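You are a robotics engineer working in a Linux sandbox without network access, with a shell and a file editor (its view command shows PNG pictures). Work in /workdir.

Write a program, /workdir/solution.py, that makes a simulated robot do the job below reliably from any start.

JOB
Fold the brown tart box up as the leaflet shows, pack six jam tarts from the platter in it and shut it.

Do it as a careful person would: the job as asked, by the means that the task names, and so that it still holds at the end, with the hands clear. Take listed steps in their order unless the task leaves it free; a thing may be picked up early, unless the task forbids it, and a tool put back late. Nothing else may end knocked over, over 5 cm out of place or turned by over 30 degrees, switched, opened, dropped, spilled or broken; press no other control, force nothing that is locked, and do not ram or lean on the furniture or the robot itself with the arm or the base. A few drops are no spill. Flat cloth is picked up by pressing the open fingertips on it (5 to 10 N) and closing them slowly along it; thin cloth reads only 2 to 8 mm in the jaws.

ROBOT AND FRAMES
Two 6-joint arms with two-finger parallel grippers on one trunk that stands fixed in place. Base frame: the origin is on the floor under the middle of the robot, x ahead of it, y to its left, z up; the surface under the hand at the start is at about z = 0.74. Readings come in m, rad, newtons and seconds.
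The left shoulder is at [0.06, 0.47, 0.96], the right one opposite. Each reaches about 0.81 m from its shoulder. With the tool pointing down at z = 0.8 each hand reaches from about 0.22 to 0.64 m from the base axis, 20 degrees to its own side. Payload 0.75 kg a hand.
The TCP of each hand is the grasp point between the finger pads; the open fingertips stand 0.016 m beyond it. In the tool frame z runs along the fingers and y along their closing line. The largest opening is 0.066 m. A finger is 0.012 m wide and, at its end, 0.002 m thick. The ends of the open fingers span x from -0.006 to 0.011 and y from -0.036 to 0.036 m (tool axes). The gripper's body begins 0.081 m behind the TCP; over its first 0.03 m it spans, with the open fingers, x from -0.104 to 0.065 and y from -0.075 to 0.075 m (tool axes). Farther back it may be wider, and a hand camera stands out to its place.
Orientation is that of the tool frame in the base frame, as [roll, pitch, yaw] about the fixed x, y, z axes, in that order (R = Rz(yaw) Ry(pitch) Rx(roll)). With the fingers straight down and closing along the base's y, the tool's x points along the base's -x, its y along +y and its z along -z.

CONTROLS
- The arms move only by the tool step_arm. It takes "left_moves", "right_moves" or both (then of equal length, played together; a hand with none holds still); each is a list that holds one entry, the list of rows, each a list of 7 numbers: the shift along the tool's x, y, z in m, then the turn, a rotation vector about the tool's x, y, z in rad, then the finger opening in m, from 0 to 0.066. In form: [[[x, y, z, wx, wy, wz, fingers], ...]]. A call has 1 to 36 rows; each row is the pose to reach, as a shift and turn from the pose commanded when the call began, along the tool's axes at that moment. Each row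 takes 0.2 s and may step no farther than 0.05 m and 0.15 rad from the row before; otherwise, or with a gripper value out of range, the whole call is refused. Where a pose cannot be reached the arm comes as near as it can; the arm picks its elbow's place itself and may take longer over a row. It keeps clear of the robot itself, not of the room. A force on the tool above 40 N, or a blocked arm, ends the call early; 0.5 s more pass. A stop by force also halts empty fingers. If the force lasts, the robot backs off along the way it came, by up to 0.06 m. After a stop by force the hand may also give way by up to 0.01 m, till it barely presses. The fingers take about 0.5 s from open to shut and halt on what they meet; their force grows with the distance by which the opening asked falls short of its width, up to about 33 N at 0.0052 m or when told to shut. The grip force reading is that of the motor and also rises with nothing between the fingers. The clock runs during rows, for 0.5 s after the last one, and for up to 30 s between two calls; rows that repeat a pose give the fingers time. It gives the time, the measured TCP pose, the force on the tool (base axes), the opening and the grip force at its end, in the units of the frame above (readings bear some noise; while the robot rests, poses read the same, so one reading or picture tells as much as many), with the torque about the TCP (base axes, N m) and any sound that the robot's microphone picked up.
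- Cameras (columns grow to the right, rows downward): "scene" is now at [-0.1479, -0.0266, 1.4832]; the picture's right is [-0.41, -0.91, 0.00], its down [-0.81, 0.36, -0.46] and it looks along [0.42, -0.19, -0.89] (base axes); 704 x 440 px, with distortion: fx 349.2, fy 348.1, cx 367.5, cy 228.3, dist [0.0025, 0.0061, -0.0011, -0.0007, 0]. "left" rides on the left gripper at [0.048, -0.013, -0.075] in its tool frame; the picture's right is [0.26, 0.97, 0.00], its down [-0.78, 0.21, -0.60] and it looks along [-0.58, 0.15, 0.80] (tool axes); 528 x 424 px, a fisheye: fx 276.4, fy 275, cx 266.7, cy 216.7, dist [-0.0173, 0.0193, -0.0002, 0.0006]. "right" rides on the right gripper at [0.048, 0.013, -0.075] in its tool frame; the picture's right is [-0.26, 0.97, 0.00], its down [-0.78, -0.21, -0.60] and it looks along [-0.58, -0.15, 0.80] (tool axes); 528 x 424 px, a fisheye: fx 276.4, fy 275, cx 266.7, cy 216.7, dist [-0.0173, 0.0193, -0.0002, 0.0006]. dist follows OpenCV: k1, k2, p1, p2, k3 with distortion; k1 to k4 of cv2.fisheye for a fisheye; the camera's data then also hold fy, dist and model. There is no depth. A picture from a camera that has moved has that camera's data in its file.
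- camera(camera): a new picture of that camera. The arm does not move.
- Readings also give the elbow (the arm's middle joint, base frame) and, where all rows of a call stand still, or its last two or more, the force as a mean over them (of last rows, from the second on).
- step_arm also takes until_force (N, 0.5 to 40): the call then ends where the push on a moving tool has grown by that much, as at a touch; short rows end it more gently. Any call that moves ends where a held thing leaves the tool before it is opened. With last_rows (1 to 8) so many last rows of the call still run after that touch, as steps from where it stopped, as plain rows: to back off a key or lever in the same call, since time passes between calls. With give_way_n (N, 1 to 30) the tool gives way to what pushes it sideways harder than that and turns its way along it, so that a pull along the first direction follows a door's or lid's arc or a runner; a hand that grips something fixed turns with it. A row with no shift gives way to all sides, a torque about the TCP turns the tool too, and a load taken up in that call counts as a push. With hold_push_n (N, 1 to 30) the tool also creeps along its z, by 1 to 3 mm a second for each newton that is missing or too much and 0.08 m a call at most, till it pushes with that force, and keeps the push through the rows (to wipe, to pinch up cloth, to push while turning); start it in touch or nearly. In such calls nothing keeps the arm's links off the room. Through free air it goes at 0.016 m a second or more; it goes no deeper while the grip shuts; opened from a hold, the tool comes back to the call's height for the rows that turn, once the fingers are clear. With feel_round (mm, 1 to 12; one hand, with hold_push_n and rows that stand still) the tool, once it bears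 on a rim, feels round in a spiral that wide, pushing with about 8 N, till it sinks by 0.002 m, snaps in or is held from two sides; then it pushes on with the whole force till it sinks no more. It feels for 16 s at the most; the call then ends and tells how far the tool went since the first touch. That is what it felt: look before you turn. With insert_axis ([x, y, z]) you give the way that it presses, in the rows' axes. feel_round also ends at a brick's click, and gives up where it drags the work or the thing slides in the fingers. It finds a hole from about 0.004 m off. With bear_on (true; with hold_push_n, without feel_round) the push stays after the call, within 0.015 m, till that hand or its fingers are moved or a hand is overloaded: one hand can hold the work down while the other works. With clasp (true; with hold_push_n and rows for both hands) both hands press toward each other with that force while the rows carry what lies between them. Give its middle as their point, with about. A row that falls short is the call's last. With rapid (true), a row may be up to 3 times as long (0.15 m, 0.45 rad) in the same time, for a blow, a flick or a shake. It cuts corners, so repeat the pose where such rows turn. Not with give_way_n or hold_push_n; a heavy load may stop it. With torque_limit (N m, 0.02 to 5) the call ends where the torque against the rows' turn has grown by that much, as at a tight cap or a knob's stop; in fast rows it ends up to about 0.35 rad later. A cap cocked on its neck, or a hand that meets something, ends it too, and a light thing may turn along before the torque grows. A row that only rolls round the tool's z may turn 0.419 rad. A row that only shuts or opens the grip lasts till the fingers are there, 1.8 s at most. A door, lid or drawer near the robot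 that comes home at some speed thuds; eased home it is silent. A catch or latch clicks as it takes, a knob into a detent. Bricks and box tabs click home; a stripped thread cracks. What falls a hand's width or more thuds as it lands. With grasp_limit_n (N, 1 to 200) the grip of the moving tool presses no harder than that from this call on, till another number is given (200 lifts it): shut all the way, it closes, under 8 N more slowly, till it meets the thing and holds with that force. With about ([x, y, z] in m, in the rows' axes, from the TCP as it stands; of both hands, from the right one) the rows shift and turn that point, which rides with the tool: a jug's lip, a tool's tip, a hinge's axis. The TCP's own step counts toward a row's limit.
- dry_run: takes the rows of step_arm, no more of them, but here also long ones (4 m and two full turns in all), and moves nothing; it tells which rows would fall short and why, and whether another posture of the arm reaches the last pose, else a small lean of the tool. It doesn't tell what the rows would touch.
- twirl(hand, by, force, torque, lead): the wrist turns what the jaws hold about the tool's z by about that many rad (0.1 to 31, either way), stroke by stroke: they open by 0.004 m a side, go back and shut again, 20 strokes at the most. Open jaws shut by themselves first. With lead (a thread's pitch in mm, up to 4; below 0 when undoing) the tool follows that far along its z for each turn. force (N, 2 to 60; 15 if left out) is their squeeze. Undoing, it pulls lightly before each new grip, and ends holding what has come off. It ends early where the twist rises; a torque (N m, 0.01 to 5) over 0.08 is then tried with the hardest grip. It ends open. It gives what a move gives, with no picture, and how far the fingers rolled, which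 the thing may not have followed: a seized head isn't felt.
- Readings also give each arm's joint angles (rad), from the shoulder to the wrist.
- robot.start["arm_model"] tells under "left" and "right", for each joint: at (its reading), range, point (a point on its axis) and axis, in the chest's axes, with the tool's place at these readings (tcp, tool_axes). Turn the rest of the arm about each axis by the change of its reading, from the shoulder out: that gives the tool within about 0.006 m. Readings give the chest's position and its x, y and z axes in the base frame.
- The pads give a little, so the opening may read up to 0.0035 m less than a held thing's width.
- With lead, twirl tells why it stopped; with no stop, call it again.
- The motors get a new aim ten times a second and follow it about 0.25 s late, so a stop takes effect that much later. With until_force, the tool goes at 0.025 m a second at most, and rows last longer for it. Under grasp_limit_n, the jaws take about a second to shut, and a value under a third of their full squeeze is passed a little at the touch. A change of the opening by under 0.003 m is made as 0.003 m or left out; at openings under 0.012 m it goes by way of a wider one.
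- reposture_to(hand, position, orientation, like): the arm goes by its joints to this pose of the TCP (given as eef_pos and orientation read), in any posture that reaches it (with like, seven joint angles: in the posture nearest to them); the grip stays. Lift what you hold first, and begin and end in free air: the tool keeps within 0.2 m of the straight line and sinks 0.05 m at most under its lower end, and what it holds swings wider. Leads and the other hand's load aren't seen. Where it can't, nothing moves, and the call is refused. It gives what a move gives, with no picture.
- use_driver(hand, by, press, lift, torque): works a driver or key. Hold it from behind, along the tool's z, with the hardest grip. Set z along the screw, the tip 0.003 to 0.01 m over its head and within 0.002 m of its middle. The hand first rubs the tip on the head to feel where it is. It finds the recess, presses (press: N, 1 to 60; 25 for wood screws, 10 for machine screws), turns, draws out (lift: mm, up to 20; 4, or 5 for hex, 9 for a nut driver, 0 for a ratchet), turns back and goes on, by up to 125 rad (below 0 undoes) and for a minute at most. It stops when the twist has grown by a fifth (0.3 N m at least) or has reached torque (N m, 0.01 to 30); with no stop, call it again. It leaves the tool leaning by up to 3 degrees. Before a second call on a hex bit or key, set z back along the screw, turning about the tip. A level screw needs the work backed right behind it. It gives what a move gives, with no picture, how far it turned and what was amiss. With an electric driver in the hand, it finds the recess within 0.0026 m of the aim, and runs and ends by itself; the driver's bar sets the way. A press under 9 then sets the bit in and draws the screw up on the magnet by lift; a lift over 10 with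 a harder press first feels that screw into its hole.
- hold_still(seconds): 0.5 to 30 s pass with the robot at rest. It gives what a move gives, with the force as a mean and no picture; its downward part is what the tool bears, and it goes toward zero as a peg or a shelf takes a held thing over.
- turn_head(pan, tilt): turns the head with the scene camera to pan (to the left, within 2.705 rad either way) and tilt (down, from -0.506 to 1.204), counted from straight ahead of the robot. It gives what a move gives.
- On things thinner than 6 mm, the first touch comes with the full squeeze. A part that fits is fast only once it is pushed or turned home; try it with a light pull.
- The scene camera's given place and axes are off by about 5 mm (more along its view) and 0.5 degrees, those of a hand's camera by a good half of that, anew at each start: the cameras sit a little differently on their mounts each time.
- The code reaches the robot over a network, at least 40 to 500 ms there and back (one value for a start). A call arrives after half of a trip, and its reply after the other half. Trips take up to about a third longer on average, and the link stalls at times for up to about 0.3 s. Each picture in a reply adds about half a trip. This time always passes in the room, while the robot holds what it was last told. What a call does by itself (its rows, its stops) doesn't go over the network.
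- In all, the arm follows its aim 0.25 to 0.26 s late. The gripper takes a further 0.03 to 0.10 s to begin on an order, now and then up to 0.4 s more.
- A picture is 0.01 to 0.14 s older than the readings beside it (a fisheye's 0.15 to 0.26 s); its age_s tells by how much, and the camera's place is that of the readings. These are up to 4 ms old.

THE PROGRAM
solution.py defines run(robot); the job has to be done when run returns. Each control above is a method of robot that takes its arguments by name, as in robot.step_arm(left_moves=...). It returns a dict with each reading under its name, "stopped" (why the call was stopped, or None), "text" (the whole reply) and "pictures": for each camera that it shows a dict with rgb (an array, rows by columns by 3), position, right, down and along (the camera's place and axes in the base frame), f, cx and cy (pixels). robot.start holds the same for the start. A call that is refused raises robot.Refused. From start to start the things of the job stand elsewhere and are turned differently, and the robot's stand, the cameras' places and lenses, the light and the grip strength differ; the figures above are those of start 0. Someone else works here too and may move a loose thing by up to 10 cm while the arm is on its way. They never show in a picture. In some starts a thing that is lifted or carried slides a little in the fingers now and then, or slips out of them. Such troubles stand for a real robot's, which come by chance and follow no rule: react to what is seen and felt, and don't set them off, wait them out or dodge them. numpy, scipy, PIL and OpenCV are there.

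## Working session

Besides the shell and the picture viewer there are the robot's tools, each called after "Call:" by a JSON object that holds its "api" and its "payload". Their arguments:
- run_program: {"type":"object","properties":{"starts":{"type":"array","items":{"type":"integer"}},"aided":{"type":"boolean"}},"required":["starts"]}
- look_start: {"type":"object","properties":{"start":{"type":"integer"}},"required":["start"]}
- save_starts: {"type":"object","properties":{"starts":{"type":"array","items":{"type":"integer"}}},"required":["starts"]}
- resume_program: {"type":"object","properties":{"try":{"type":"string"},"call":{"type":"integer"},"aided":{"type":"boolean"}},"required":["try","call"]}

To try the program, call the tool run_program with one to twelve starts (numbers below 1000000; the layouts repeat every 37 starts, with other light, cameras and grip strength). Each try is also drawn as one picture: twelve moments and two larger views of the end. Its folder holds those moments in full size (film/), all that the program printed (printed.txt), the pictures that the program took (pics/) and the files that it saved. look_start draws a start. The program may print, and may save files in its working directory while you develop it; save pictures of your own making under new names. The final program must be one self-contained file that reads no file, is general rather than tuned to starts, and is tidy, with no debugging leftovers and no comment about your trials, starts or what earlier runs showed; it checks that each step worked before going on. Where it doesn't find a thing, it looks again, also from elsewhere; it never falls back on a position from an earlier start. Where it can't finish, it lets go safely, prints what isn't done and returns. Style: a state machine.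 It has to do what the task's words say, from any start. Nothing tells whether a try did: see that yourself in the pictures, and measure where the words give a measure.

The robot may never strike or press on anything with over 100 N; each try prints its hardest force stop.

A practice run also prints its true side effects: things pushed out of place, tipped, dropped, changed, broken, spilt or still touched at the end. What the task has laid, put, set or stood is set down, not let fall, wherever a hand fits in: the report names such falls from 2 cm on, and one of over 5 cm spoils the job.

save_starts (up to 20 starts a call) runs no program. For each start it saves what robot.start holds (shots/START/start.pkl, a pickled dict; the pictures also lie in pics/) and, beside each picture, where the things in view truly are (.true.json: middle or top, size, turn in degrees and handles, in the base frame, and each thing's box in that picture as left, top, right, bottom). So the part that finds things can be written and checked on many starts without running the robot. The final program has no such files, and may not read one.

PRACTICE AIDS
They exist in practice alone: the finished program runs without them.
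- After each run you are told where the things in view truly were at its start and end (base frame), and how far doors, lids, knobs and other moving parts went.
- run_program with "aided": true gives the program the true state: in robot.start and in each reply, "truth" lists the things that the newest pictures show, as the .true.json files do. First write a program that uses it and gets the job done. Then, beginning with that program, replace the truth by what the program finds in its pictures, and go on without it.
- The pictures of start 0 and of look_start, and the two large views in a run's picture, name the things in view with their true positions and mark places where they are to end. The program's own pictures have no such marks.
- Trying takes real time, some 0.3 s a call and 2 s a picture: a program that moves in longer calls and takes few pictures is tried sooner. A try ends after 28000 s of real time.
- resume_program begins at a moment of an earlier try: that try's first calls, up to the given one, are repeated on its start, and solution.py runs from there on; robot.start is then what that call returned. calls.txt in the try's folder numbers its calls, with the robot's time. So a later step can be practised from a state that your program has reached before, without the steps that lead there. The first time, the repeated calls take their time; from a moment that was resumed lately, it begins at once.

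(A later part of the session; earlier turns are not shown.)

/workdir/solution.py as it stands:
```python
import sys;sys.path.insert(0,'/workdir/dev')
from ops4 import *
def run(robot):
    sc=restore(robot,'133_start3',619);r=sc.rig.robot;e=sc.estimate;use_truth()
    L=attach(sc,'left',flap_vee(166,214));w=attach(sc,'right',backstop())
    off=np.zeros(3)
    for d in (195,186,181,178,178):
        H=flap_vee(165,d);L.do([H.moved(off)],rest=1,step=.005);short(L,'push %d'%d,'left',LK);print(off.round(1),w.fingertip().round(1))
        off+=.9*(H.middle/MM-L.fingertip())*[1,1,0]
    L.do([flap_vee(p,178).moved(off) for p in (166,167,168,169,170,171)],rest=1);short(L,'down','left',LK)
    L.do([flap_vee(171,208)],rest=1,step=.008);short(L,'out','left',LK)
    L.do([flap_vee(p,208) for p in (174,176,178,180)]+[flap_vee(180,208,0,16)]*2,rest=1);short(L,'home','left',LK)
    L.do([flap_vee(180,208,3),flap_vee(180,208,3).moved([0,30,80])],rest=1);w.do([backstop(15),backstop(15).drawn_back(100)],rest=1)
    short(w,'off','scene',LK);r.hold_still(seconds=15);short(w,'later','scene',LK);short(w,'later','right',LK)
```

```bash
cd /workdir; cat src/a_geometry.py src/b_box.py
```

```text
import copy
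import itertools

import cv2
import numpy as np
from scipy.ndimage import map_coordinates
from scipy.spatial import cKDTree
from scipy.spatial.transform import Rotation

# ---------------------------------------------------------------- geometry

MM = 0.001
DEG = np.pi / 180
EX, EY, EZ = np.eye(3)
TABLE_Z = 0.74


def unit(v):
    v = np.asarray(v, float)
    return v / (np.linalg.norm(v, axis=-1, keepdims=True) + 1e-12)


def cross(a, b):
    a, b = np.asarray(a), np.asarray(b)
    return a[..., [1, 2, 0]] * b[..., [2, 0, 1]] - a[..., [2, 0, 1]] * b[..., [1, 2, 0]]


def rot(vector):
    return cv2.Rodrigues(np.asarray(vector, float))[0]


def rotvec(matrix):
    return Rotation.from_matrix(matrix).as_rotvec()


def rot_y(a):
    c, s = np.cos(a), np.sin(a)
    return np.array([[c, 0, s], [0, 1.0, 0], [-s, 0, c]])


def rot_z(a):
    c, s = np.cos(a), np.sin(a)
    return np.array([[c, -s, 0], [s, c, 0], [0, 0, 1.0]])


def wrap(angle, period=2 * np.pi):
    return (angle + period / 2) % period - period / 2


def tool_axes(along, closing):
    """Tool orientation with the fingers along one vector, closing along another."""
    z = unit(along)
    y = unit(closing - z * (z @ closing))
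    return np.column_stack([cross(y, z), y, z])


DOWN = tool_axes(-EZ, EY)

# ---------------------------------------------------------------- arm kinematics

HANDS = ("left", "right")
SIDE = {"left": 1.0, "right": -1.0}
OTHER = {"left": "right", "right": "left"}
JOINT_MIN = np.array([-3.05, -1.81, 0.30, -3.05, -1.83, -3.05])
JOINT_MAX = np.array([3.05, 1.22, 3.10, 3.05, 2.19, 3.05])
UPPER_ARM = np.array([0.0595, 0.0, 0.3])
FOREARM = 0.3
WRIST_TO_TCP = 0.1998


def shoulder(hand):
    return np.array([0.06, 0.47 * SIDE[hand], 0.96])


def chain(hand, q):
    """TCP position and axes, then a point on each joint's axis and that axis."""
    k, top = -SIDE[hand], shoulder(hand)
    r0 = rot_z(k * q[0])
    r2 = r0 @ rot_y(q[1] + q[2])
    elbow = top + r0 @ rot_y(q[1]) @ UPPER_ARM
    wrist = elbow + r2[:, 2] * FOREARM
    r3 = r2 @ rot_z(k * q[3])
    r5 = r3 @ rot_y(q[4]) @ rot_z(k * q[5])
    points = np.array([top, top, elbow, wrist, wrist, wrist])
    axes = np.array([k * EZ, r0[:, 1], r0[:, 1], k * r2[:, 2], r3[:, 1], k * r5[:, 2]])
    return wrist + r5[:, 2] * WRIST_TO_TCP, r5, points, axes


def forward(hand, q):
    return chain(hand, q)[:2]


def inverse(hand, position, axes, like=None):
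    """Joint angles for a pose, with the wrist posture nearest to `like`."""
    k = -SIDE[hand]
    w = position - axes[:, 2] * WRIST_TO_TCP - shoulder(hand)
    a, crank = np.linalg.norm(UPPER_ARM), np.arctan2(UPPER_ARM[0], UPPER_ARM[2])
    bend = np.arccos(np.clip((w @ w - a * a - FOREARM ** 2) / (2 * a * FOREARM), -1, 1))
    yaw = np.arctan2(w[1], w[0])
    q1 = (np.arctan2(np.hypot(w[0], w[1]), w[2]) - crank
          - np.arctan2(FOREARM * np.sin(bend), a + FOREARM * np.cos(bend)))
    q2 = bend + crank
    m = (rot_z(yaw) @ rot_y(q1 + q2)).T @ axes
    options = [np.array([k * yaw, q1, q2, k * np.arctan2(s * m[1, 2], s * m[0, 2]),
                         s * np.arccos(np.clip(m[2, 2], -1, 1)),
                         k * np.arctan2(s * m[2, 1], -s * m[2, 0])]) for s in (1, -1)]
    if like is None:
        return min(options, key=lambda q: abs(q[3]))
    return min((like + wrap(q - like) for q in options), key=lambda q: abs(q - like).sum())


def joint_margin(q):
    return min((q - JOINT_MIN).min(), (JOINT_MAX - q).min())


def gravity_torque(hand, q):
    """Rough torque of the links' weight about each joint."""
    _, axes, points, joint_axes = chain(hand, q)
    masses = ((0.8, (points[1] + points[2]) / 2, 2), (0.9, 0.4 * points[2] + 0.6 * points[3], 3),
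              (0.9, points[3] + 0.09 * axes[:, 2], 6))
    torque = np.zeros(6)
    for mass, centre, joints in masses:
        torque[:joints] += (cross(centre - points, -9.8 * mass * EZ) * joint_axes).sum(1)[:joints]
    return torque

# ---------------------------------------------------------------- the box
# Box frame: origin in the middle of the floor panel, halfway through the card;
# y points to the front wall, z up.  "Far" is the +x side, "near" the -x side.

HALF_CARD = 1.5 * MM
SIDE_X, EAR_Y, FRONT_Y, TOP_Y, INNER_Y = 96.5, 98.2, 101.7, 144.7, 151.5
BACK_Y, LID_Y, FLAP_Y, WING_X = -101.6, -145.0, -338.5, 91.8


class Panel:
    """A stiff piece of the blank.  The outline is in mm, as it lies flat."""

    def __init__(self, parent, pivot, axis, outline, creases):
        self.parent = parent
        self.pivot = np.array([*pivot, 0.0]) * MM
        self.axis = np.array([*axis, 0.0])
        self.outline = np.array(outline, float) * MM
        self.creases = creases          # sides of the outline that are not cut edges


def make_panels():
    def both(half):
        return half + [(-x, y) for x, y in reversed(half)]

    panels = {
        "floor": Panel(None, (0, 0), (1, 0), both([(SIDE_X, FRONT_Y), (SIDE_X, BACK_Y)]), (0, 1, 2, 3)),
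        "front": Panel("floor", (0, FRONT_Y), (1, 0), both([(98.5, TOP_Y), (98.5, FRONT_Y)]), (1, 3)),
        "top": Panel("front", (0, TOP_Y), (1, 0), both([(94, INNER_Y), (94, TOP_Y)]), (1, 3)),
        "inner": Panel("top", (0, INNER_Y), (1, 0), both(
            [(37, 192.8), (39, 195.8), (67, 195.8), (69, 192.8), (91.3, 192.8), (94, INNER_Y)]), (5,)),
        "back": Panel("floor", (0, BACK_Y), (-1, 0), both([(SIDE_X, BACK_Y), (SIDE_X, LID_Y)]), (1, 3)),
        "lid": Panel("back", (0, LID_Y), (-1, 0), both([(WING_X, LID_Y), (WING_X, FLAP_Y)]), (0, 1, 2, 3)),
        "flap": Panel("lid", (0, FLAP_Y), (-1, 0), both([(87.6, FLAP_Y), (75.6, -373.8)]), (3,)),
    }
    for name, s in (("far", 1), ("near", -1)):
        def half(parent, pivot, axis, outline, creases):
            return Panel(parent, (s * pivot[0], pivot[1]), axis, [(s * x, y) for x, y in outline], creases)

        side = name + " side"
        panels[side] = half("floor", (SIDE_X, 0), (0, -s), [
            (SIDE_X, EAR_Y), (140, EAR_Y), (140, -EAR_Y), (SIDE_X, -EAR_Y)], (0, 2, 3))
        panels[name + " front ear"] = half(side, (119, EAR_Y), (1, 0), [
            (100, EAR_Y), (100, 154.3), (128, 154.3), (138.1, 134.3), (138.1, EAR_Y)], (4,))
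        panels[name + " back ear"] = half(side, (119, -EAR_Y), (-1, 0), [
            (100, -EAR_Y), (100, -149.6), (128, -149.6), (138.1, -129.4), (138.1, -EAR_Y)], (4,))
        panels[name + " wing"] = half("lid", (WING_X, -240), (0, -s), [
            (WING_X, -151), (102.4, -154.5), (111.9, -162.9), (127.3, -189), (127.3, -318.7),
            (WING_X, -333)], (5,))
    return panels


PANELS = make_panels()
NAMES = list(PANELS)
FOLDS = NAMES[1:]
SLOTS = [np.array([(s * 35, 92.8), (s * 71.5, 92.8), (s * 71.5, 97.2), (s * 35, 97.2)]) * MM for s in (1, -1)]


def panel_poses(origin, axes, angles):
    """For each panel the (R, t) that takes its flat coordinates to the base frame."""
    poses = {"floor": (axes, origin)}
    for name in FOLDS:
        panel = PANELS[name]
        r, t = poses[panel.parent]
        turn = rot(panel.axis * angles.get(name, 0.0))
        poses[name] = (r @ turn, t + r @ (panel.pivot - turn @ panel.pivot))
    return poses


def inside(outline, points, margin=0.0):
    """Which 2-D points lie within the convex hull of an outline, by at least a margin."""
    hull = cv2.convexHull(outline.astype(np.float32))[:, 0].astype(float)
    along = unit(np.roll(hull, -1, 0) - hull)
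    inward = along[:, ::-1] * [-1, 1]
    return (points @ inward.T - (hull * inward).sum(1) > margin).all(1)


def sample_cut_edges():
    """Points along all cut edges: panel, edge number, flat position and outward normal."""
    rings = [(name, p.outline, p.creases, 1) for name, p in PANELS.items()]
    rings += [("floor", slot, (), -1) for slot in SLOTS]
    rows, edge = [], 0
    for name, outline, creases, sense in rings:
        following = np.roll(outline, -1, 0)
        sense *= np.sign((outline[:, 0] * following[:, 1] - outline[:, 1] * following[:, 0]).sum())
        for i, (a, b) in enumerate(zip(outline, following)):
            length = np.linalg.norm(b - a)
            if i in creases or length < 4.2 * MM:
                continue
            normal = sense * unit(b - a)[::-1] * [1, -1]
            count = max(1, int(length / (4 * MM)))
            rows += [(NAMES.index(name), edge, *(a + (b - a) * (k + 0.5) / count), 0, *normal, 0)
                     for k in range(count)]
            edge += 1
    rows = np.array(rows)
    return rows[:, 0].astype(int), rows[:, 1].astype(int), rows[:, 2:5], rows[:, 5:8]


EDGE_PANEL, EDGE_NUMBER, EDGE_POINT, EDGE_NORMAL = sample_cut_edges()


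def first_hit(poses, eye, directions):
    """For rays from the eye: the distance to the nearest panel's face, and that panel."""
    best, which = np.full(len(directions), np.inf), np.full(len(directions), -1)
    for i, name in enumerate(NAMES):
        r, t = poses[name]
        start, d = (eye - t) @ r, directions @ r
        with np.errstate(divide="ignore", invalid="ignore"):
            reach = (np.sign(start[2]) * HALF_CARD - start[2]) / d[:, 2]
            spot = start[:2] + d[:, :2] * reach[:, None]
            hit = (reach > 0) & (reach < best) & inside(PANELS[name].outline, spot)
            if name == "floor":
                hit &= ~inside(SLOTS[0], spot) & ~inside(SLOTS[1], spot)
        best[hit], which[hit] = reach[hit], i
    return best, which
```

```bash
cd /workdir; cat src/c_pictures.py src/d_things.py; cat build.py
```

```text
# ---------------------------------------------------------------- pictures

def ramp(value, zero, one):
    return np.clip((value - zero) / (one - zero), 0, 1).astype(np.float32)


def read_map(layer, pixels):
    """A layer's values at pixels; zero outside the picture."""
    flat = np.clip(pixels.reshape(-1, 2), -9, 9999).astype(np.float32)
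    flat = np.pad(flat, ((0, -len(flat) % 512 + 512), (0, 0))).reshape(-1, 512, 2)
    values = cv2.remap(layer, flat, None, cv2.INTER_LINEAR)
    return values.ravel()[:pixels.size // 2].reshape(pixels.shape[:-1])


def morph(layer, operation, size):
    return cv2.morphologyEx(layer.astype(np.float32), operation, np.ones((size, size), np.uint8))


class Picture:
    """One picture with its lens, and maps of what its colours stand for."""

    def __init__(self, camera, data, joints=None, tool=None):
        self.camera, self.joints = camera, joints
        self.focal = np.array([data["f"], data["fy"]])
        self.centre = np.array([data["cx"], data["cy"]])
        self.dist = np.asarray(data["dist"], float)
        self.fisheye = data["model"] == "fisheye"
        self.eye = np.asarray(data["position"], float)
        u, _, vt = np.linalg.svd(np.column_stack([data["right"], data["down"], data["along"]]))
        self.axes = u @ vt
        if tool is None:
            self.mount = (self.eye, self.axes)
        else:
            self.mount = (tool[1].T @ (self.eye - tool[0]), tool[1].T @ self.axes)
        smooth = cv2.GaussianBlur(np.asarray(data["rgb"], np.float32), (0, 0), 0.7) + 6
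        self.light = np.log(smooth[..., :2].mean(2))
        self.chroma = np.log(smooth[..., [0, 2]] / smooth[..., 1:2])

    def sort_colours(self, palette):
        """`warm` runs from the table's colour (0) to the card's (1); `blue` runs across that."""
        table, card = palette
        step = card - table
        self.warm = ((self.chroma - table) @ step / (step @ step)).astype(np.float32)
        self.blue = ((self.chroma - table) @ [-step[1], step[0]] / (step @ step)).astype(np.float32)
        warm, blue = cv2.medianBlur(self.warm, 3), cv2.medianBlur(self.blue, 3)
        self.shade = self.light - np.percentile(self.light, 85)
        robot = (self.shade < -1.9) | ((self.shade < -0.7) & (warm < 0.62) & (blue > 0.3))
        self.clear = 1 - morph(morph(robot, cv2.MORPH_OPEN, 4), cv2.MORPH_DILATE, 4)
        self.card = ramp(self.warm, 0.1, 0.9) * ramp(blue, 0.45, 0.2) * ramp(warm, 1.75, 1.45)
        self.table = ramp(warm, 0.55, 0.3) * ramp(abs(blue), 0.4, 0.22)

    def project(self, points):
        c = (np.asarray(points, float) - self.eye) @ self.axes
        d = self.dist
        if self.fisheye:
            r = np.hypot(c[..., 0], c[..., 1]) + 1e-12
            angle = np.minimum(np.arctan2(r, c[..., 2]), 1.6)
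            a2 = angle ** 2
            xy = c[..., :2] * (angle * (1 + a2 * (d[0] + a2 * (d[1] + a2 * (d[2] + a2 * d[3])))) / r)[..., None]
        else:
            x, y = np.moveaxis(np.clip(c[..., :2] / np.maximum(c[..., 2:], 1e-3), -2, 2), -1, 0)
            r2 = x * x + y * y
            k = 1 + r2 * (d[0] + r2 * (d[1] + r2 * d[4]))
            xy = np.stack([x * k + 2 * d[2] * x * y + d[3] * (r2 + 2 * x * x),
                           y * k + d[2] * (r2 + 2 * y * y) + 2 * d[3] * x * y], -1)
        return xy * self.focal + self.centre

    def rays(self, pixels):
        if not len(pixels):
            return np.zeros((0, 3))
        matrix = np.array([[self.focal[0], 0, self.centre[0]], [0, self.focal[1], self.centre[1]], [0, 0, 1]])
        undistort = cv2.fisheye.undistortPoints if self.fisheye else cv2.undistortPoints
        flat = undistort(np.asarray(pixels, float).reshape(-1, 1, 2), matrix, self.dist).reshape(-1, 2)
        return unit(np.c_[flat, np.ones(len(flat))] @ self.axes.T)

    def colours_at(self, points):
        """The chroma at those of some points that are in the picture and not dark."""
        pixels = self.project(points).reshape(-1, 2)
        pixels = pixels[read_map(self.light, pixels) > np.percentile(self.light, 85) - 0.6]
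        return np.column_stack([read_map(np.ascontiguousarray(self.chroma[..., k]), pixels) for k in (0, 1)])


class Plan:
    """A grid of points on a level plane, for maps of a picture as seen from straight above."""

    def __init__(self, low, high, step, z):
        self.step = step
        xs, ys = (np.arange(a, b, step) for a, b in zip(low, high))
        self.points = np.stack([*np.meshgrid(xs, ys, indexing="ij"), np.full((len(xs), len(ys)), z)], -1)

    def view(self, picture, layer):
        return read_map(layer, picture.project(self.points))

    def match(self, evidence, outlines, yaws, border=0.02):
        """Where a flat shape has most evidence inside and least around it: score, place and turn."""
        size = int((max(np.linalg.norm(outline, axis=1).max() for outline in outlines) + border) / self.step) + 2
        best = (-np.inf, None, None)
        for yaw in yaws:
            shape = np.zeros((2 * size + 1, 2 * size + 1), np.uint8)
            for outline in outlines:
                corners = (outline @ rot_z(yaw)[:2, :2].T / self.step + size)[:, ::-1]
                cv2.fillPoly(shape, [np.round(corners * 8).astype(np.int32)], 1, shift=3)
            around = morph(shape, cv2.MORPH_DILATE, 2 * int(border / self.step) + 1) - shape
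            pattern = (shape / shape.sum() - around / around.sum()).astype(np.float32) / 2
            score = cv2.filter2D(evidence.astype(np.float32), -1, pattern, borderType=cv2.BORDER_CONSTANT)
            index = np.unravel_index(score.argmax(), score.shape)
            if score[index] > best[0]:
                best = (float(score[index]), self.points[index][:2], yaw)
        return best
# ---------------------------------------------------------------- finding things

BENCH = ((-0.05, -1.0), (1.0, 0.75))
PLATTER_HALF = np.array([0.085, 0.135])
PLATTER_HEIGHT, TART_HEIGHT, TART_RADIUS = 0.010, 0.021, 0.025
LEAFLET_SIZE, LEAFLET_LEAN = (0.42, 0.297), 18 * DEG


def bench_palette(picture):
    """The table's and the card's chroma, from a view of the whole bench."""
    colours = picture.colours_at(Plan((0.2, -0.65), (0.65, 0.4), 0.006, TABLE_Z).points)
    table = np.median(colours[colours[:, 0] < np.percentile(colours[:, 0], 25) + 0.08], axis=0)
    warmer = colours[(colours[:, 0] > table[0] + 0.15) & (colours[:, 1] < table[1] - 0.02)]
    return table, np.median(warmer, axis=0) if len(warmer) > 50 else table + [0.28, -0.09]


def find_blank(picture):
    """How well the flat blank is seen, its place and its turn."""
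    plan = Plan(*BENCH, 0.004, TABLE_Z)
    evidence = plan.view(picture, (picture.card - picture.table) * picture.clear)
    return plan.match(evidence, [panel.outline for panel in PANELS.values()], np.arange(-180, 180, 3) * DEG)


def find_platter(picture):
    """How well the platter is seen, its place and its turn."""
    plan = Plan(*BENCH, 0.004, TABLE_Z + PLATTER_HEIGHT)
    wood = ramp(picture.warm, 0.5, 0.9) * np.maximum(1 - picture.card, ramp(picture.shade, -0.25, -0.5))
    evidence = plan.view(picture, (wood - picture.table) * picture.clear)
    return plan.match(evidence, [PLATTER_HALF * [[1, 1], [1, -1], [-1, -1], [-1, 1]]], np.arange(-90, 90, 3) * DEG)


def find_tarts(picture, low, high, base):
    """Places of the tarts that stand at a height within a region, the plainest first: jam in a ring of crust."""
    plan = Plan(low, high, 0.001 if picture.fisheye else 0.002, base + TART_HEIGHT)
    clear = plan.view(picture, picture.clear)
    blue = np.clip(plan.view(picture, picture.blue), -0.7, 0.8)
    ticks = np.arange(-int(TART_RADIUS / plan.step), int(TART_RADIUS / plan.step) + 1) * plan.step
    radius, bearing = np.hypot(ticks, ticks[:, None]), np.arctan2(ticks, ticks[:, None])
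    jam, crust = (radius > 0.010) & (radius < 0.017), (radius > 0.0195) & (radius < 0.024)

    def mean(layer, part):
        return cv2.filter2D(layer, -1, (part / part.sum()).astype(np.float32), borderType=cv2.BORDER_CONSTANT)

    sectors = [abs(wrap(bearing - k * np.pi / 4)) < np.pi / 6 for k in range(8)]
    contrast = np.sort([(mean(blue, jam & part) - mean(blue, crust & part)) * (mean(clear, (jam | crust) & part) > 0.9)
                        for part in sectors], axis=0)
    score = contrast[1:6].mean(0) * (mean(plan.view(picture, picture.warm), jam | crust) > 0.9)
    found = []
    while score.max() > 0.22 and len(found) < 12:
        spot = plan.points[np.unravel_index(score.argmax(), score.shape)]
        apart = np.linalg.norm(plan.points - spot, axis=-1)
        weight = np.maximum(score - 0.6 * score.max(), 0) * (apart < 0.008)
        found.append((score.max(), np.r_[np.average(plan.points[..., :2], (0, 1), weight), base]))
        score[apart < 0.036] = 0
    return [spot for strength, spot in found if strength > 0.35 * found[0][0]]


def leaflet_axes(yaw):
    """Toward its back, along its foot and up its face."""
    return rot_z(yaw) @ rot_y(LEAFLET_LEAN)


def find_leaflet(picture):
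    """How well the leaflet is seen, the middle of its foot and its turn."""
    paper = ramp(picture.blue, 0.1, 0.25) * ramp(picture.warm, 1.1, 0.85) * ramp(picture.shade, -0.6, -0.4)
    paper = morph(morph(paper, cv2.MORPH_OPEN, 3), cv2.MORPH_CLOSE, 13)
    evidence = ((2 * paper - 1) * picture.clear).astype(np.float32)
    (width, height), t = LEAFLET_SIZE, np.linspace(0.05, 0.95, 10)

    def frame(inset):
        left, right, bottom, top = inset - width / 2, width / 2 - inset, inset, height - inset
        return np.array([(0, left + (right - left) * s, z) for s in t for z in (bottom, top)]
                        + [(0, y, bottom + (top - bottom) * s) for s in t for y in (left, right)])

    best = (0, np.array([0.62, -0.2]), 0)
    for reach, turn, count, inset in ((0.5, 45, 41, 0.025), (0.04, 8, 11, 0.014), (0.012, 3, 9, 0.008)):
        ticks = np.linspace(-reach, reach, count)
        feet = np.array([(*best[1] + (dx, dy), TABLE_Z) for dx in ticks[abs(ticks) < 0.3] for dy in ticks])
        options = []
        for yaw in best[2] + np.linspace(-turn, turn, min(count, 19)) * DEG:
            inner, outer = (read_map(evidence, picture.project(feet[:, None] + frame(d) @ leaflet_axes(yaw).T)).mean(1)
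                            for d in (inset, -inset))
            k = (inner - outer).argmax()
            options.append(((inner[k] - outer[k]) / 2, feet[k, :2], yaw))
        best = max(options, key=lambda option: option[0])
    return best
import glob,sys
parts=sorted(glob.glob('/workdir/src/?_*.py'))
open(sys.argv[1] if len(sys.argv)>1 else '/workdir/solution.py','w').write('\n\n'.join(open(p).read().rstrip('\n')+'\n' for p in parts))
```

```bash
cd /workdir; cat dev/p3_vision.py
```

```text
# ---------------------------------------------------------------- pictures

class Picture:
    """One picture with its lens, and the maps that edges are looked for in."""

    def __init__(self, camera, data, joints=None, tool=None):
        self.camera, self.joints, self.data, self.tool = camera, joints, data, tool
        self.rgb = np.asarray(data["rgb"])
        self.focal = np.array([data["f"], data["fy"]])
        self.centre = np.array([data["cx"], data["cy"]])
        self.dist = np.asarray(data["dist"], float)
        self.fisheye = data["model"] == "fisheye"
        self.eye = np.asarray(data["position"], float)
        u, _, vt = np.linalg.svd(np.column_stack([data["right"], data["down"], data["along"]]))
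        self.axes = u @ vt
        if tool is None:
            self.mount = (self.eye, self.axes)
        else:
            self.mount = (tool[1].T @ (self.eye - tool[0]), tool[1].T @ self.axes)
        smooth = cv2.GaussianBlur(self.rgb.astype(np.float32), (0, 0), 0.7) + 6
        self.light = np.log(smooth[..., :2].mean(2))
        self.warmth = np.log(smooth[..., 0] / smooth[..., 1])
        dark = (smooth.max(2) < 0.42 * np.percentile(smooth.max(2), 85)).astype(np.uint8)
        dark = cv2.morphologyEx(dark, cv2.MORPH_OPEN, np.ones((5, 5), np.uint8))
        self.clear = 1.0 - cv2.dilate(dark, np.ones((5, 5), np.uint8))

    def project(self, points):
        c = (np.asarray(points, float) - self.eye) @ self.axes
        d = self.dist
        if self.fisheye:
            r = np.hypot(c[..., 0], c[..., 1]) + 1e-12
            angle = np.minimum(np.arctan2(r, c[..., 2]), 1.6)
            a2 = angle ** 2
            xy = c[..., :2] * (angle * (1 + a2 * (d[0] + a2 * (d[1] + a2 * (d[2] + a2 * d[3])))) / r)[..., None]
        else:
            x, y = np.moveaxis(c[..., :2] / np.maximum(c[..., 2:], 1e-3), -1, 0)
            r2 = x * x + y * y
            k = 1 + r2 * (d[0] + r2 * (d[1] + r2 * d[4]))
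            xy = np.stack([x * k + 2 * d[2] * x * y + d[3] * (r2 + 2 * x * x),
                           y * k + d[2] * (r2 + 2 * y * y) + 2 * d[3] * x * y], -1)
        return xy * self.focal + self.centre

    def rays(self, pixels):
        matrix = np.array([[self.focal[0], 0, self.centre[0]], [0, self.focal[1], self.centre[1]], [0, 0, 1]])
        undistort = cv2.fisheye.undistortPoints if self.fisheye else cv2.undistortPoints
        flat = undistort(np.asarray(pixels, float).reshape(-1, 1, 2), matrix, self.dist).reshape(-1, 2)
        return unit(np.c_[flat, np.ones(len(flat))] @ self.axes.T)

    def plan_view(self, layer, xs, ys, z):
        """A map of the picture as seen from straight above; rows follow xs, columns ys."""
        grid = np.stack([*np.meshgrid(xs, ys, indexing="ij"), np.full((len(xs), len(ys)), z)], -1)
        pixels = self.project(grid).astype(np.float32)
        return cv2.remap(layer, pixels[..., 0], pixels[..., 1], cv2.INTER_LINEAR)


def read_map(layer, pixels):
    return map_coordinates(layer, [pixels[..., 1], pixels[..., 0]], order=1, cval=0.0)


def find_flat_blank(picture):
    """Place and turn of the flat blank, by matching its outline; and how well it matches."""
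    step = 4 * MM
    xs, ys = np.arange(-0.1, 1.1, step), np.arange(-1.1, 0.8, step)
    seen = picture.plan_view(picture.clear.astype(np.float32), xs, ys, TABLE_Z) > 0.99
    warmth = picture.plan_view(picture.warmth, xs, ys, TABLE_Z)
    light = picture.plan_view(picture.light, xs, ys, TABLE_Z)
    bench = seen & ((xs > 0.25) & (xs < 0.65))[:, None] & (abs(ys + 0.15) < 0.55)
    table_warmth = np.percentile(warmth[bench], 25)
    table = seen & (warmth < table_warmth + 0.12)
    card = seen & (abs(warmth - table_warmth - 0.32) < 0.17) & (light > np.median(light[table & bench]) - 0.25)
    evidence = (card.astype(np.float32) - table)
    best, size = (-np.inf, None, None), 104
    for yaw in np.arange(-180, 180, 3) * DEG:
        shape = np.zeros((2 * size + 1, 2 * size + 1), np.uint8)
        for panel in PANELS.values():
            corners = (panel.outline @ rot_z(yaw)[:2, :2].T / step + size)[:, ::-1]
            cv2.fillPoly(shape, [np.round(corners * 8).astype(np.int32)], 1, shift=3)
        pattern = 2.0 * shape - cv2.dilate(shape, np.ones((11, 11), np.uint8))
        score = cv2.filter2D(evidence, -1, (pattern / abs(pattern).sum()).astype(np.float32),
                             borderType=cv2.BORDER_CONSTANT)
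        i, j = np.unravel_index(score.argmax(), score.shape)
        if score[i, j] > best[0]:
            best = (float(score[i, j]), np.array([xs[i], ys[j]]), yaw)
    return best


# ---------------------------------------------------------------- the estimate

SCENE = slice(0, 6)
OFFSETS = {"left": slice(6, 12), "right": slice(20, 26)}
FLEX = {"left": slice(12, 14), "right": slice(26, 28)}
MOUNT = {"left": slice(14, 20), "right": slice(28, 34)}
BOX = slice(34, 40)
ANGLE = {name: 40 + i for i, name in enumerate(FOLDS)}
STATES = 40 + len(FOLDS)
# The outline of a finger's end as the hand's camera sees it: tool x and z, in the plane of its pad.
FINGER_BESIDE_CAMERA = np.array([(19.2, -11.5), (9.3, 16.2), (-1.0, 16.3), (-2.4, 2.8)]) * MM
FINGER_ACROSS = np.array([(14.6, -1.3), (9.3, 16.2), (-1.0, 16.3), (-3.7, 4.1)]) * MM


class Estimate:
    """A Kalman filter over the cameras' and joints' errors, the box's pose and its folds."""

    def __init__(self):
        self.x = np.zeros(STATES)
        spread = np.full(STATES, 1e-4)
        spread[SCENE] = [6 * MM] * 3 + [0.6 * DEG] * 3
        for hand in HANDS:
            spread[OFFSETS[hand]] = np.array([1.5, 1, 1, 4, 2, 2]) * DEG
            spread[FLEX[hand]] = 0.05 * DEG
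            self.x[FLEX[hand]] = np.array([0.01, -0.12]) * DEG
            spread[MOUNT[hand]] = [2.5 * MM] * 3 + [0.3 * DEG] * 3
        self.cov = np.diag(spread ** 2)
        self.x[BOX][2] = TABLE_Z + HALF_CARD

    # -- the arms and cameras

    def joint_error(self, hand, q):
        error = self.x[OFFSETS[hand]].copy()
        error[1:3] += self.x[FLEX[hand]] * gravity_torque(hand, q)[1:3]
        return error

    def true_joints(self, hand, reading):
        return reading + self.joint_error(hand, reading)

    def reading_for(self, hand, q):
        return q - self.joint_error(hand, q - self.x[OFFSETS[hand]])

    def place_camera(self, picture, jitter=np.zeros(6)):
        """Sets the picture's true pose; returns how its shift and turn follow the states."""
        follow = np.zeros((6, STATES))
        eye, axes = picture.mount
        if picture.camera == "scene":
            eye, axes = eye + self.x[SCENE][:3], rot(self.x[SCENE][3:]) @ axes
            follow[:, SCENE] = np.eye(6)
        else:
            hand = picture.camera
            tcp, tool, points, joint_axes = chain(hand, self.true_joints(hand, picture.joints))
            mount = self.x[MOUNT[hand]]
            eye, axes = tcp + tool @ (eye + mount[:3]), tool @ rot(mount[3:]) @ axes
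            jacobian = np.r_[cross(joint_axes, eye - points).T, joint_axes.T]
            follow[:, OFFSETS[hand]] = jacobian
            follow[:, FLEX[hand]] = (jacobian * gravity_torque(hand, picture.joints))[:, 1:3]
            follow[:, MOUNT[hand]] = np.kron(np.eye(2), tool)
        picture.eye, picture.axes = eye + jitter[:3], rot(jitter[3:]) @ axes
        return follow

    def fit_fingers(self, picture, width):
        """Learns how a hand's camera sits from where it sees the fingertips."""
        hand, mount = picture.camera, MOUNT[picture.camera]
        found = 0
        for side, outline in ((-SIDE[hand], FINGER_BESIDE_CAMERA), (SIDE[hand], FINGER_ACROSS)):
            corners = np.insert(outline, 1, side * width / 2, axis=1)

            def seen(error):
                picture.eye, picture.axes = picture.mount[0] + error[:3], rot(error[3:]) @ picture.mount[1]
                return picture.project(corners)

            pixels = seen(self.x[mount])
            along = np.linspace(0.1, 0.9, 9)[:, None]
            points = np.concatenate([a + (b - a) * along for a, b in zip(pixels, pixels[1:])])
            normals = np.repeat(unit(np.diff(pixels, axis=0))[:, ::-1] * [1, -1], len(along), axis=0)
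            normals *= np.sign(((points - (pixels[0] + pixels[3]) / 2) * normals).sum(1))[:, None]
            shift, score = np.zeros(2), 0
            for reach, step, layer, most in ((28, 1, picture.light, 0.7), (1.5, 0.15, np.exp(picture.light), 255)):
                grid = shift + np.array(list(itertools.product(np.arange(-reach, reach + step / 2, step), repeat=2)))
                spots = points + grid[:, None]
                scores = np.clip(read_map(layer, spots + step ** 0.2 * 1.4 * normals)
                                 - read_map(layer, spots - step ** 0.2 * 1.4 * normals), 0, most).mean(1)
                shift, score = grid[scores.argmax()], score or scores.max()
            if score < 0.55:
                continue
            jacobian = np.zeros((2, STATES))
            jacobian[:, mount] = np.column_stack([(seen(self.x[mount] + 1e-5 * e) - pixels)[1:3].mean(0) / 1e-5
                                                  for e in np.eye(6)])
            gain = self.cov @ jacobian.T @ np.linalg.inv(jacobian @ self.cov @ jacobian.T + 0.7 ** 2 * np.eye(2))
            self.x += gain @ shift
            self.cov -= gain @ jacobian @ self.cov
            found += 1
        self.place_camera(picture)
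        return found

    # -- the box

    @property
    def origin(self):
        return self.x[BOX][:3].copy()

    @property
    def yaw(self):
        return self.x[BOX][5]

    @property
    def axes(self):
        return rot([*self.x[BOX][3:5], 0]) @ rot_z(self.yaw)

    def angle(self, fold):
        return self.x[ANGLE[fold]]

    def poses(self, **angles):
        return panel_poses(self.origin, self.axes, {name: self.angle(name) for name in FOLDS})

    def forget(self, index, value, spread):
        self.x[index] = value
        self.cov[index, :] = self.cov[:, index] = 0
        self.cov[index, index] = spread ** 2

    def put_box(self, xy, yaw, spread, turn_spread):
        for k, value, s in ((0, xy[0], spread), (1, xy[1], spread), (5, yaw, turn_spread)):
            self.forget(BOX.start + k, value, s)

    def loosen_box(self, shift, turn):
        for k, s in ((0, shift), (1, shift), (5, turn)):
            self.cov[BOX.start + k, BOX.start + k] += s * s

    # -- fitting the model to a picture

    def visible_edges(self, picture):
        """The model's cut-edge points that the picture should show."""
        poses = self.poses()
        turn = np.array([poses[name][0] for name in NAMES])[EDGE_PANEL]
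        shift = np.array([poses[name][1] for name in NAMES])[EDGE_PANEL]
        points = np.einsum("nij,nj->ni", turn, EDGE_POINT) + shift
        outward = np.einsum("nij,nj->ni", turn, EDGE_NORMAL)
        face = turn[:, :, 2] * np.sign(((picture.eye - points) * turn[:, :, 2]).sum(1))[:, None]
        points = points + face * HALF_CARD
        distance = np.linalg.norm(points - picture.eye, axis=1)
        pixels = picture.project(points)
        normal = unit(picture.project(points + cross(outward, face) * MM) - pixels)[:, ::-1] * [1, -1]
        scale = ((picture.project(points + outward * MM) - pixels) * normal).sum(1)
        normal *= np.sign(scale)[:, None]
        rim = ((picture.project(points - 2 * face * HALF_CARD) - pixels) * normal).sum(1)
        seen = (read_map(picture.clear, pixels) > 0.99) & (abs(scale) > 0.15 * picture.focal[0] * MM / distance)
        seen &= first_hit(poses, picture.eye, unit(points - picture.eye))[0] > distance - 2 * MM
        index = np.flatnonzero(seen)
        beyond = picture.rays(pixels[index] + normal[index] * (np.maximum(rim[index], 0) + 3)[:, None]) \
            if len(index) else np.zeros((0, 3))
        behind = first_hit(poses, picture.eye, beyond)[1]
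        return dict(index=index, points=points[index], pixels=pixels[index], normal=normal[index],
                    rim=rim[index], behind=behind, distance=distance[index])

    def edge_jacobian(self, picture, edges, follow):
        """How far each edge point moves along its normal, in pixels, per state and per jitter."""
        points, poses = edges["points"], self.poses()
        base = picture.project(points)
        slope = np.stack([((picture.project(points + 1e-5 * e) - base) * edges["normal"]).sum(1) / 1e-5
                          for e in np.eye(3)], 1)
        by_camera = -np.c_[slope, cross(points - picture.eye, slope)]
        jacobian = by_camera @ follow
        jacobian[:, BOX] = np.c_[slope, cross(points - self.origin, slope)]
        for i, name in enumerate(NAMES):
            rows = EDGE_PANEL[edges["index"]] == i
            while name != "floor":
                (r, t), panel = poses[name], PANELS[name]
                jacobian[rows, ANGLE[name]] = cross(points[rows] - t - r @ panel.pivot, slope[rows]) @ r @ panel.axis
                name = panel.parent
        return np.c_[jacobian, by_camera]

    @staticmethod
    def edge_strength(picture, edges, offsets):
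        """How much the picture looks like each edge point, at offsets along its normal."""
        normal = edges["normal"][:, None]
        pixels = edges["pixels"][:, None] + normal * offsets[..., None]

        def drop(layer, before, after):
            return read_map(layer, pixels - before * normal) - read_map(layer, pixels + after * normal)

        rim = np.clip(edges["rim"], 0, 12)[:, None, None]
        cooler = drop(picture.warmth, 1.2, 1.2 + rim)
        darker = drop(picture.light, 1.0, 1.0)
        over_table = np.where(edges["rim"][:, None] > 1.2, np.minimum(cooler, 0.8 * darker), cooler) / 0.2
        over_card = np.where(edges["rim"][:, None] > 0.8, darker, abs(darker)) / 0.3
        strength = np.where(edges["behind"][:, None] < 0, over_table, over_card)
        clear = np.minimum(read_map(picture.clear, pixels - 2 * normal), read_map(picture.clear, pixels + 2 * normal))
        return np.maximum(strength, 0) * (clear > 0.99)

    def fit(self, picture, least=0.5, rounds=8):
        """Updates the estimate from a picture that shows at least that share of the model's edges."""
        jitter_spread = np.array([0.5 * MM] * 3 + [0.15 * DEG] * 3) * (0.3 if picture.camera == "scene" else 1)
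        prior_x = np.r_[self.x, np.zeros(6)]
        prior = np.zeros((STATES + 6, STATES + 6))
        prior[:STATES, :STATES], prior[STATES:, STATES:] = self.cov, np.diag(jitter_spread ** 2)
        prior_information = np.linalg.inv(prior)
        x, cov, share = prior_x.copy(), prior, 0.0
        for k in range(rounds):
            follow = self.place_camera(picture, x[STATES:])
            edges = self.visible_edges(picture)
            if len(edges["index"]) < 12:
                break
            jacobian = self.edge_jacobian(picture, edges, follow)
            expected = np.sqrt(((jacobian @ prior) * jacobian).sum(1))
            window = np.clip(np.minimum(2.5 * expected, 60) * 0.55 ** k, 2.5, None)
            offsets = np.linspace(-1, 1, int(np.clip(4 * window.max(), 21, 161)))[None] * window[:, None]
            strength = self.edge_strength(picture, edges, offsets)
            best = (np.minimum(strength, 0.8) + 0.2 * strength - 0.3 * (offsets / window[:, None]) ** 2).argmax(1)
            rows = np.arange(len(best))
            found = (strength[rows, best] > 0.3) & (best > 0) & (best < offsets.shape[1] - 1)
            miss = offsets[rows, best]
            numbers = EDGE_NUMBER[edges["index"]]
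            noise = np.hypot(0.3, 0.3 * MM * picture.focal[0] / edges["distance"])
            weight = found / noise ** 2 / np.maximum(1, np.bincount(numbers, found)[numbers] / 4)
            step = np.zeros(len(x))
            for _ in range(4):
                robust = weight / (1 + ((miss - jacobian @ step) / (0.35 * window)) ** 2) ** 2
                information = prior_information + jacobian.T @ (jacobian * robust[:, None])
                step = np.linalg.solve(information, jacobian.T @ (robust * miss) + prior_information @ (prior_x - x))
            x, cov = x + step, np.linalg.inv(information)
            self.x = x[:STATES].copy()
            picture.matched = found & (abs(miss - jacobian @ step) < 1.5)
            picture.edges, share = edges, picture.matched.mean()
        if share < least:
            x, cov = prior_x, prior
        self.x = x[:STATES].copy()
        self.cov = (cov[:STATES, :STATES] + cov[:STATES, :STATES].T) / 2
        self.place_camera(picture, x[STATES:])
        return share
```

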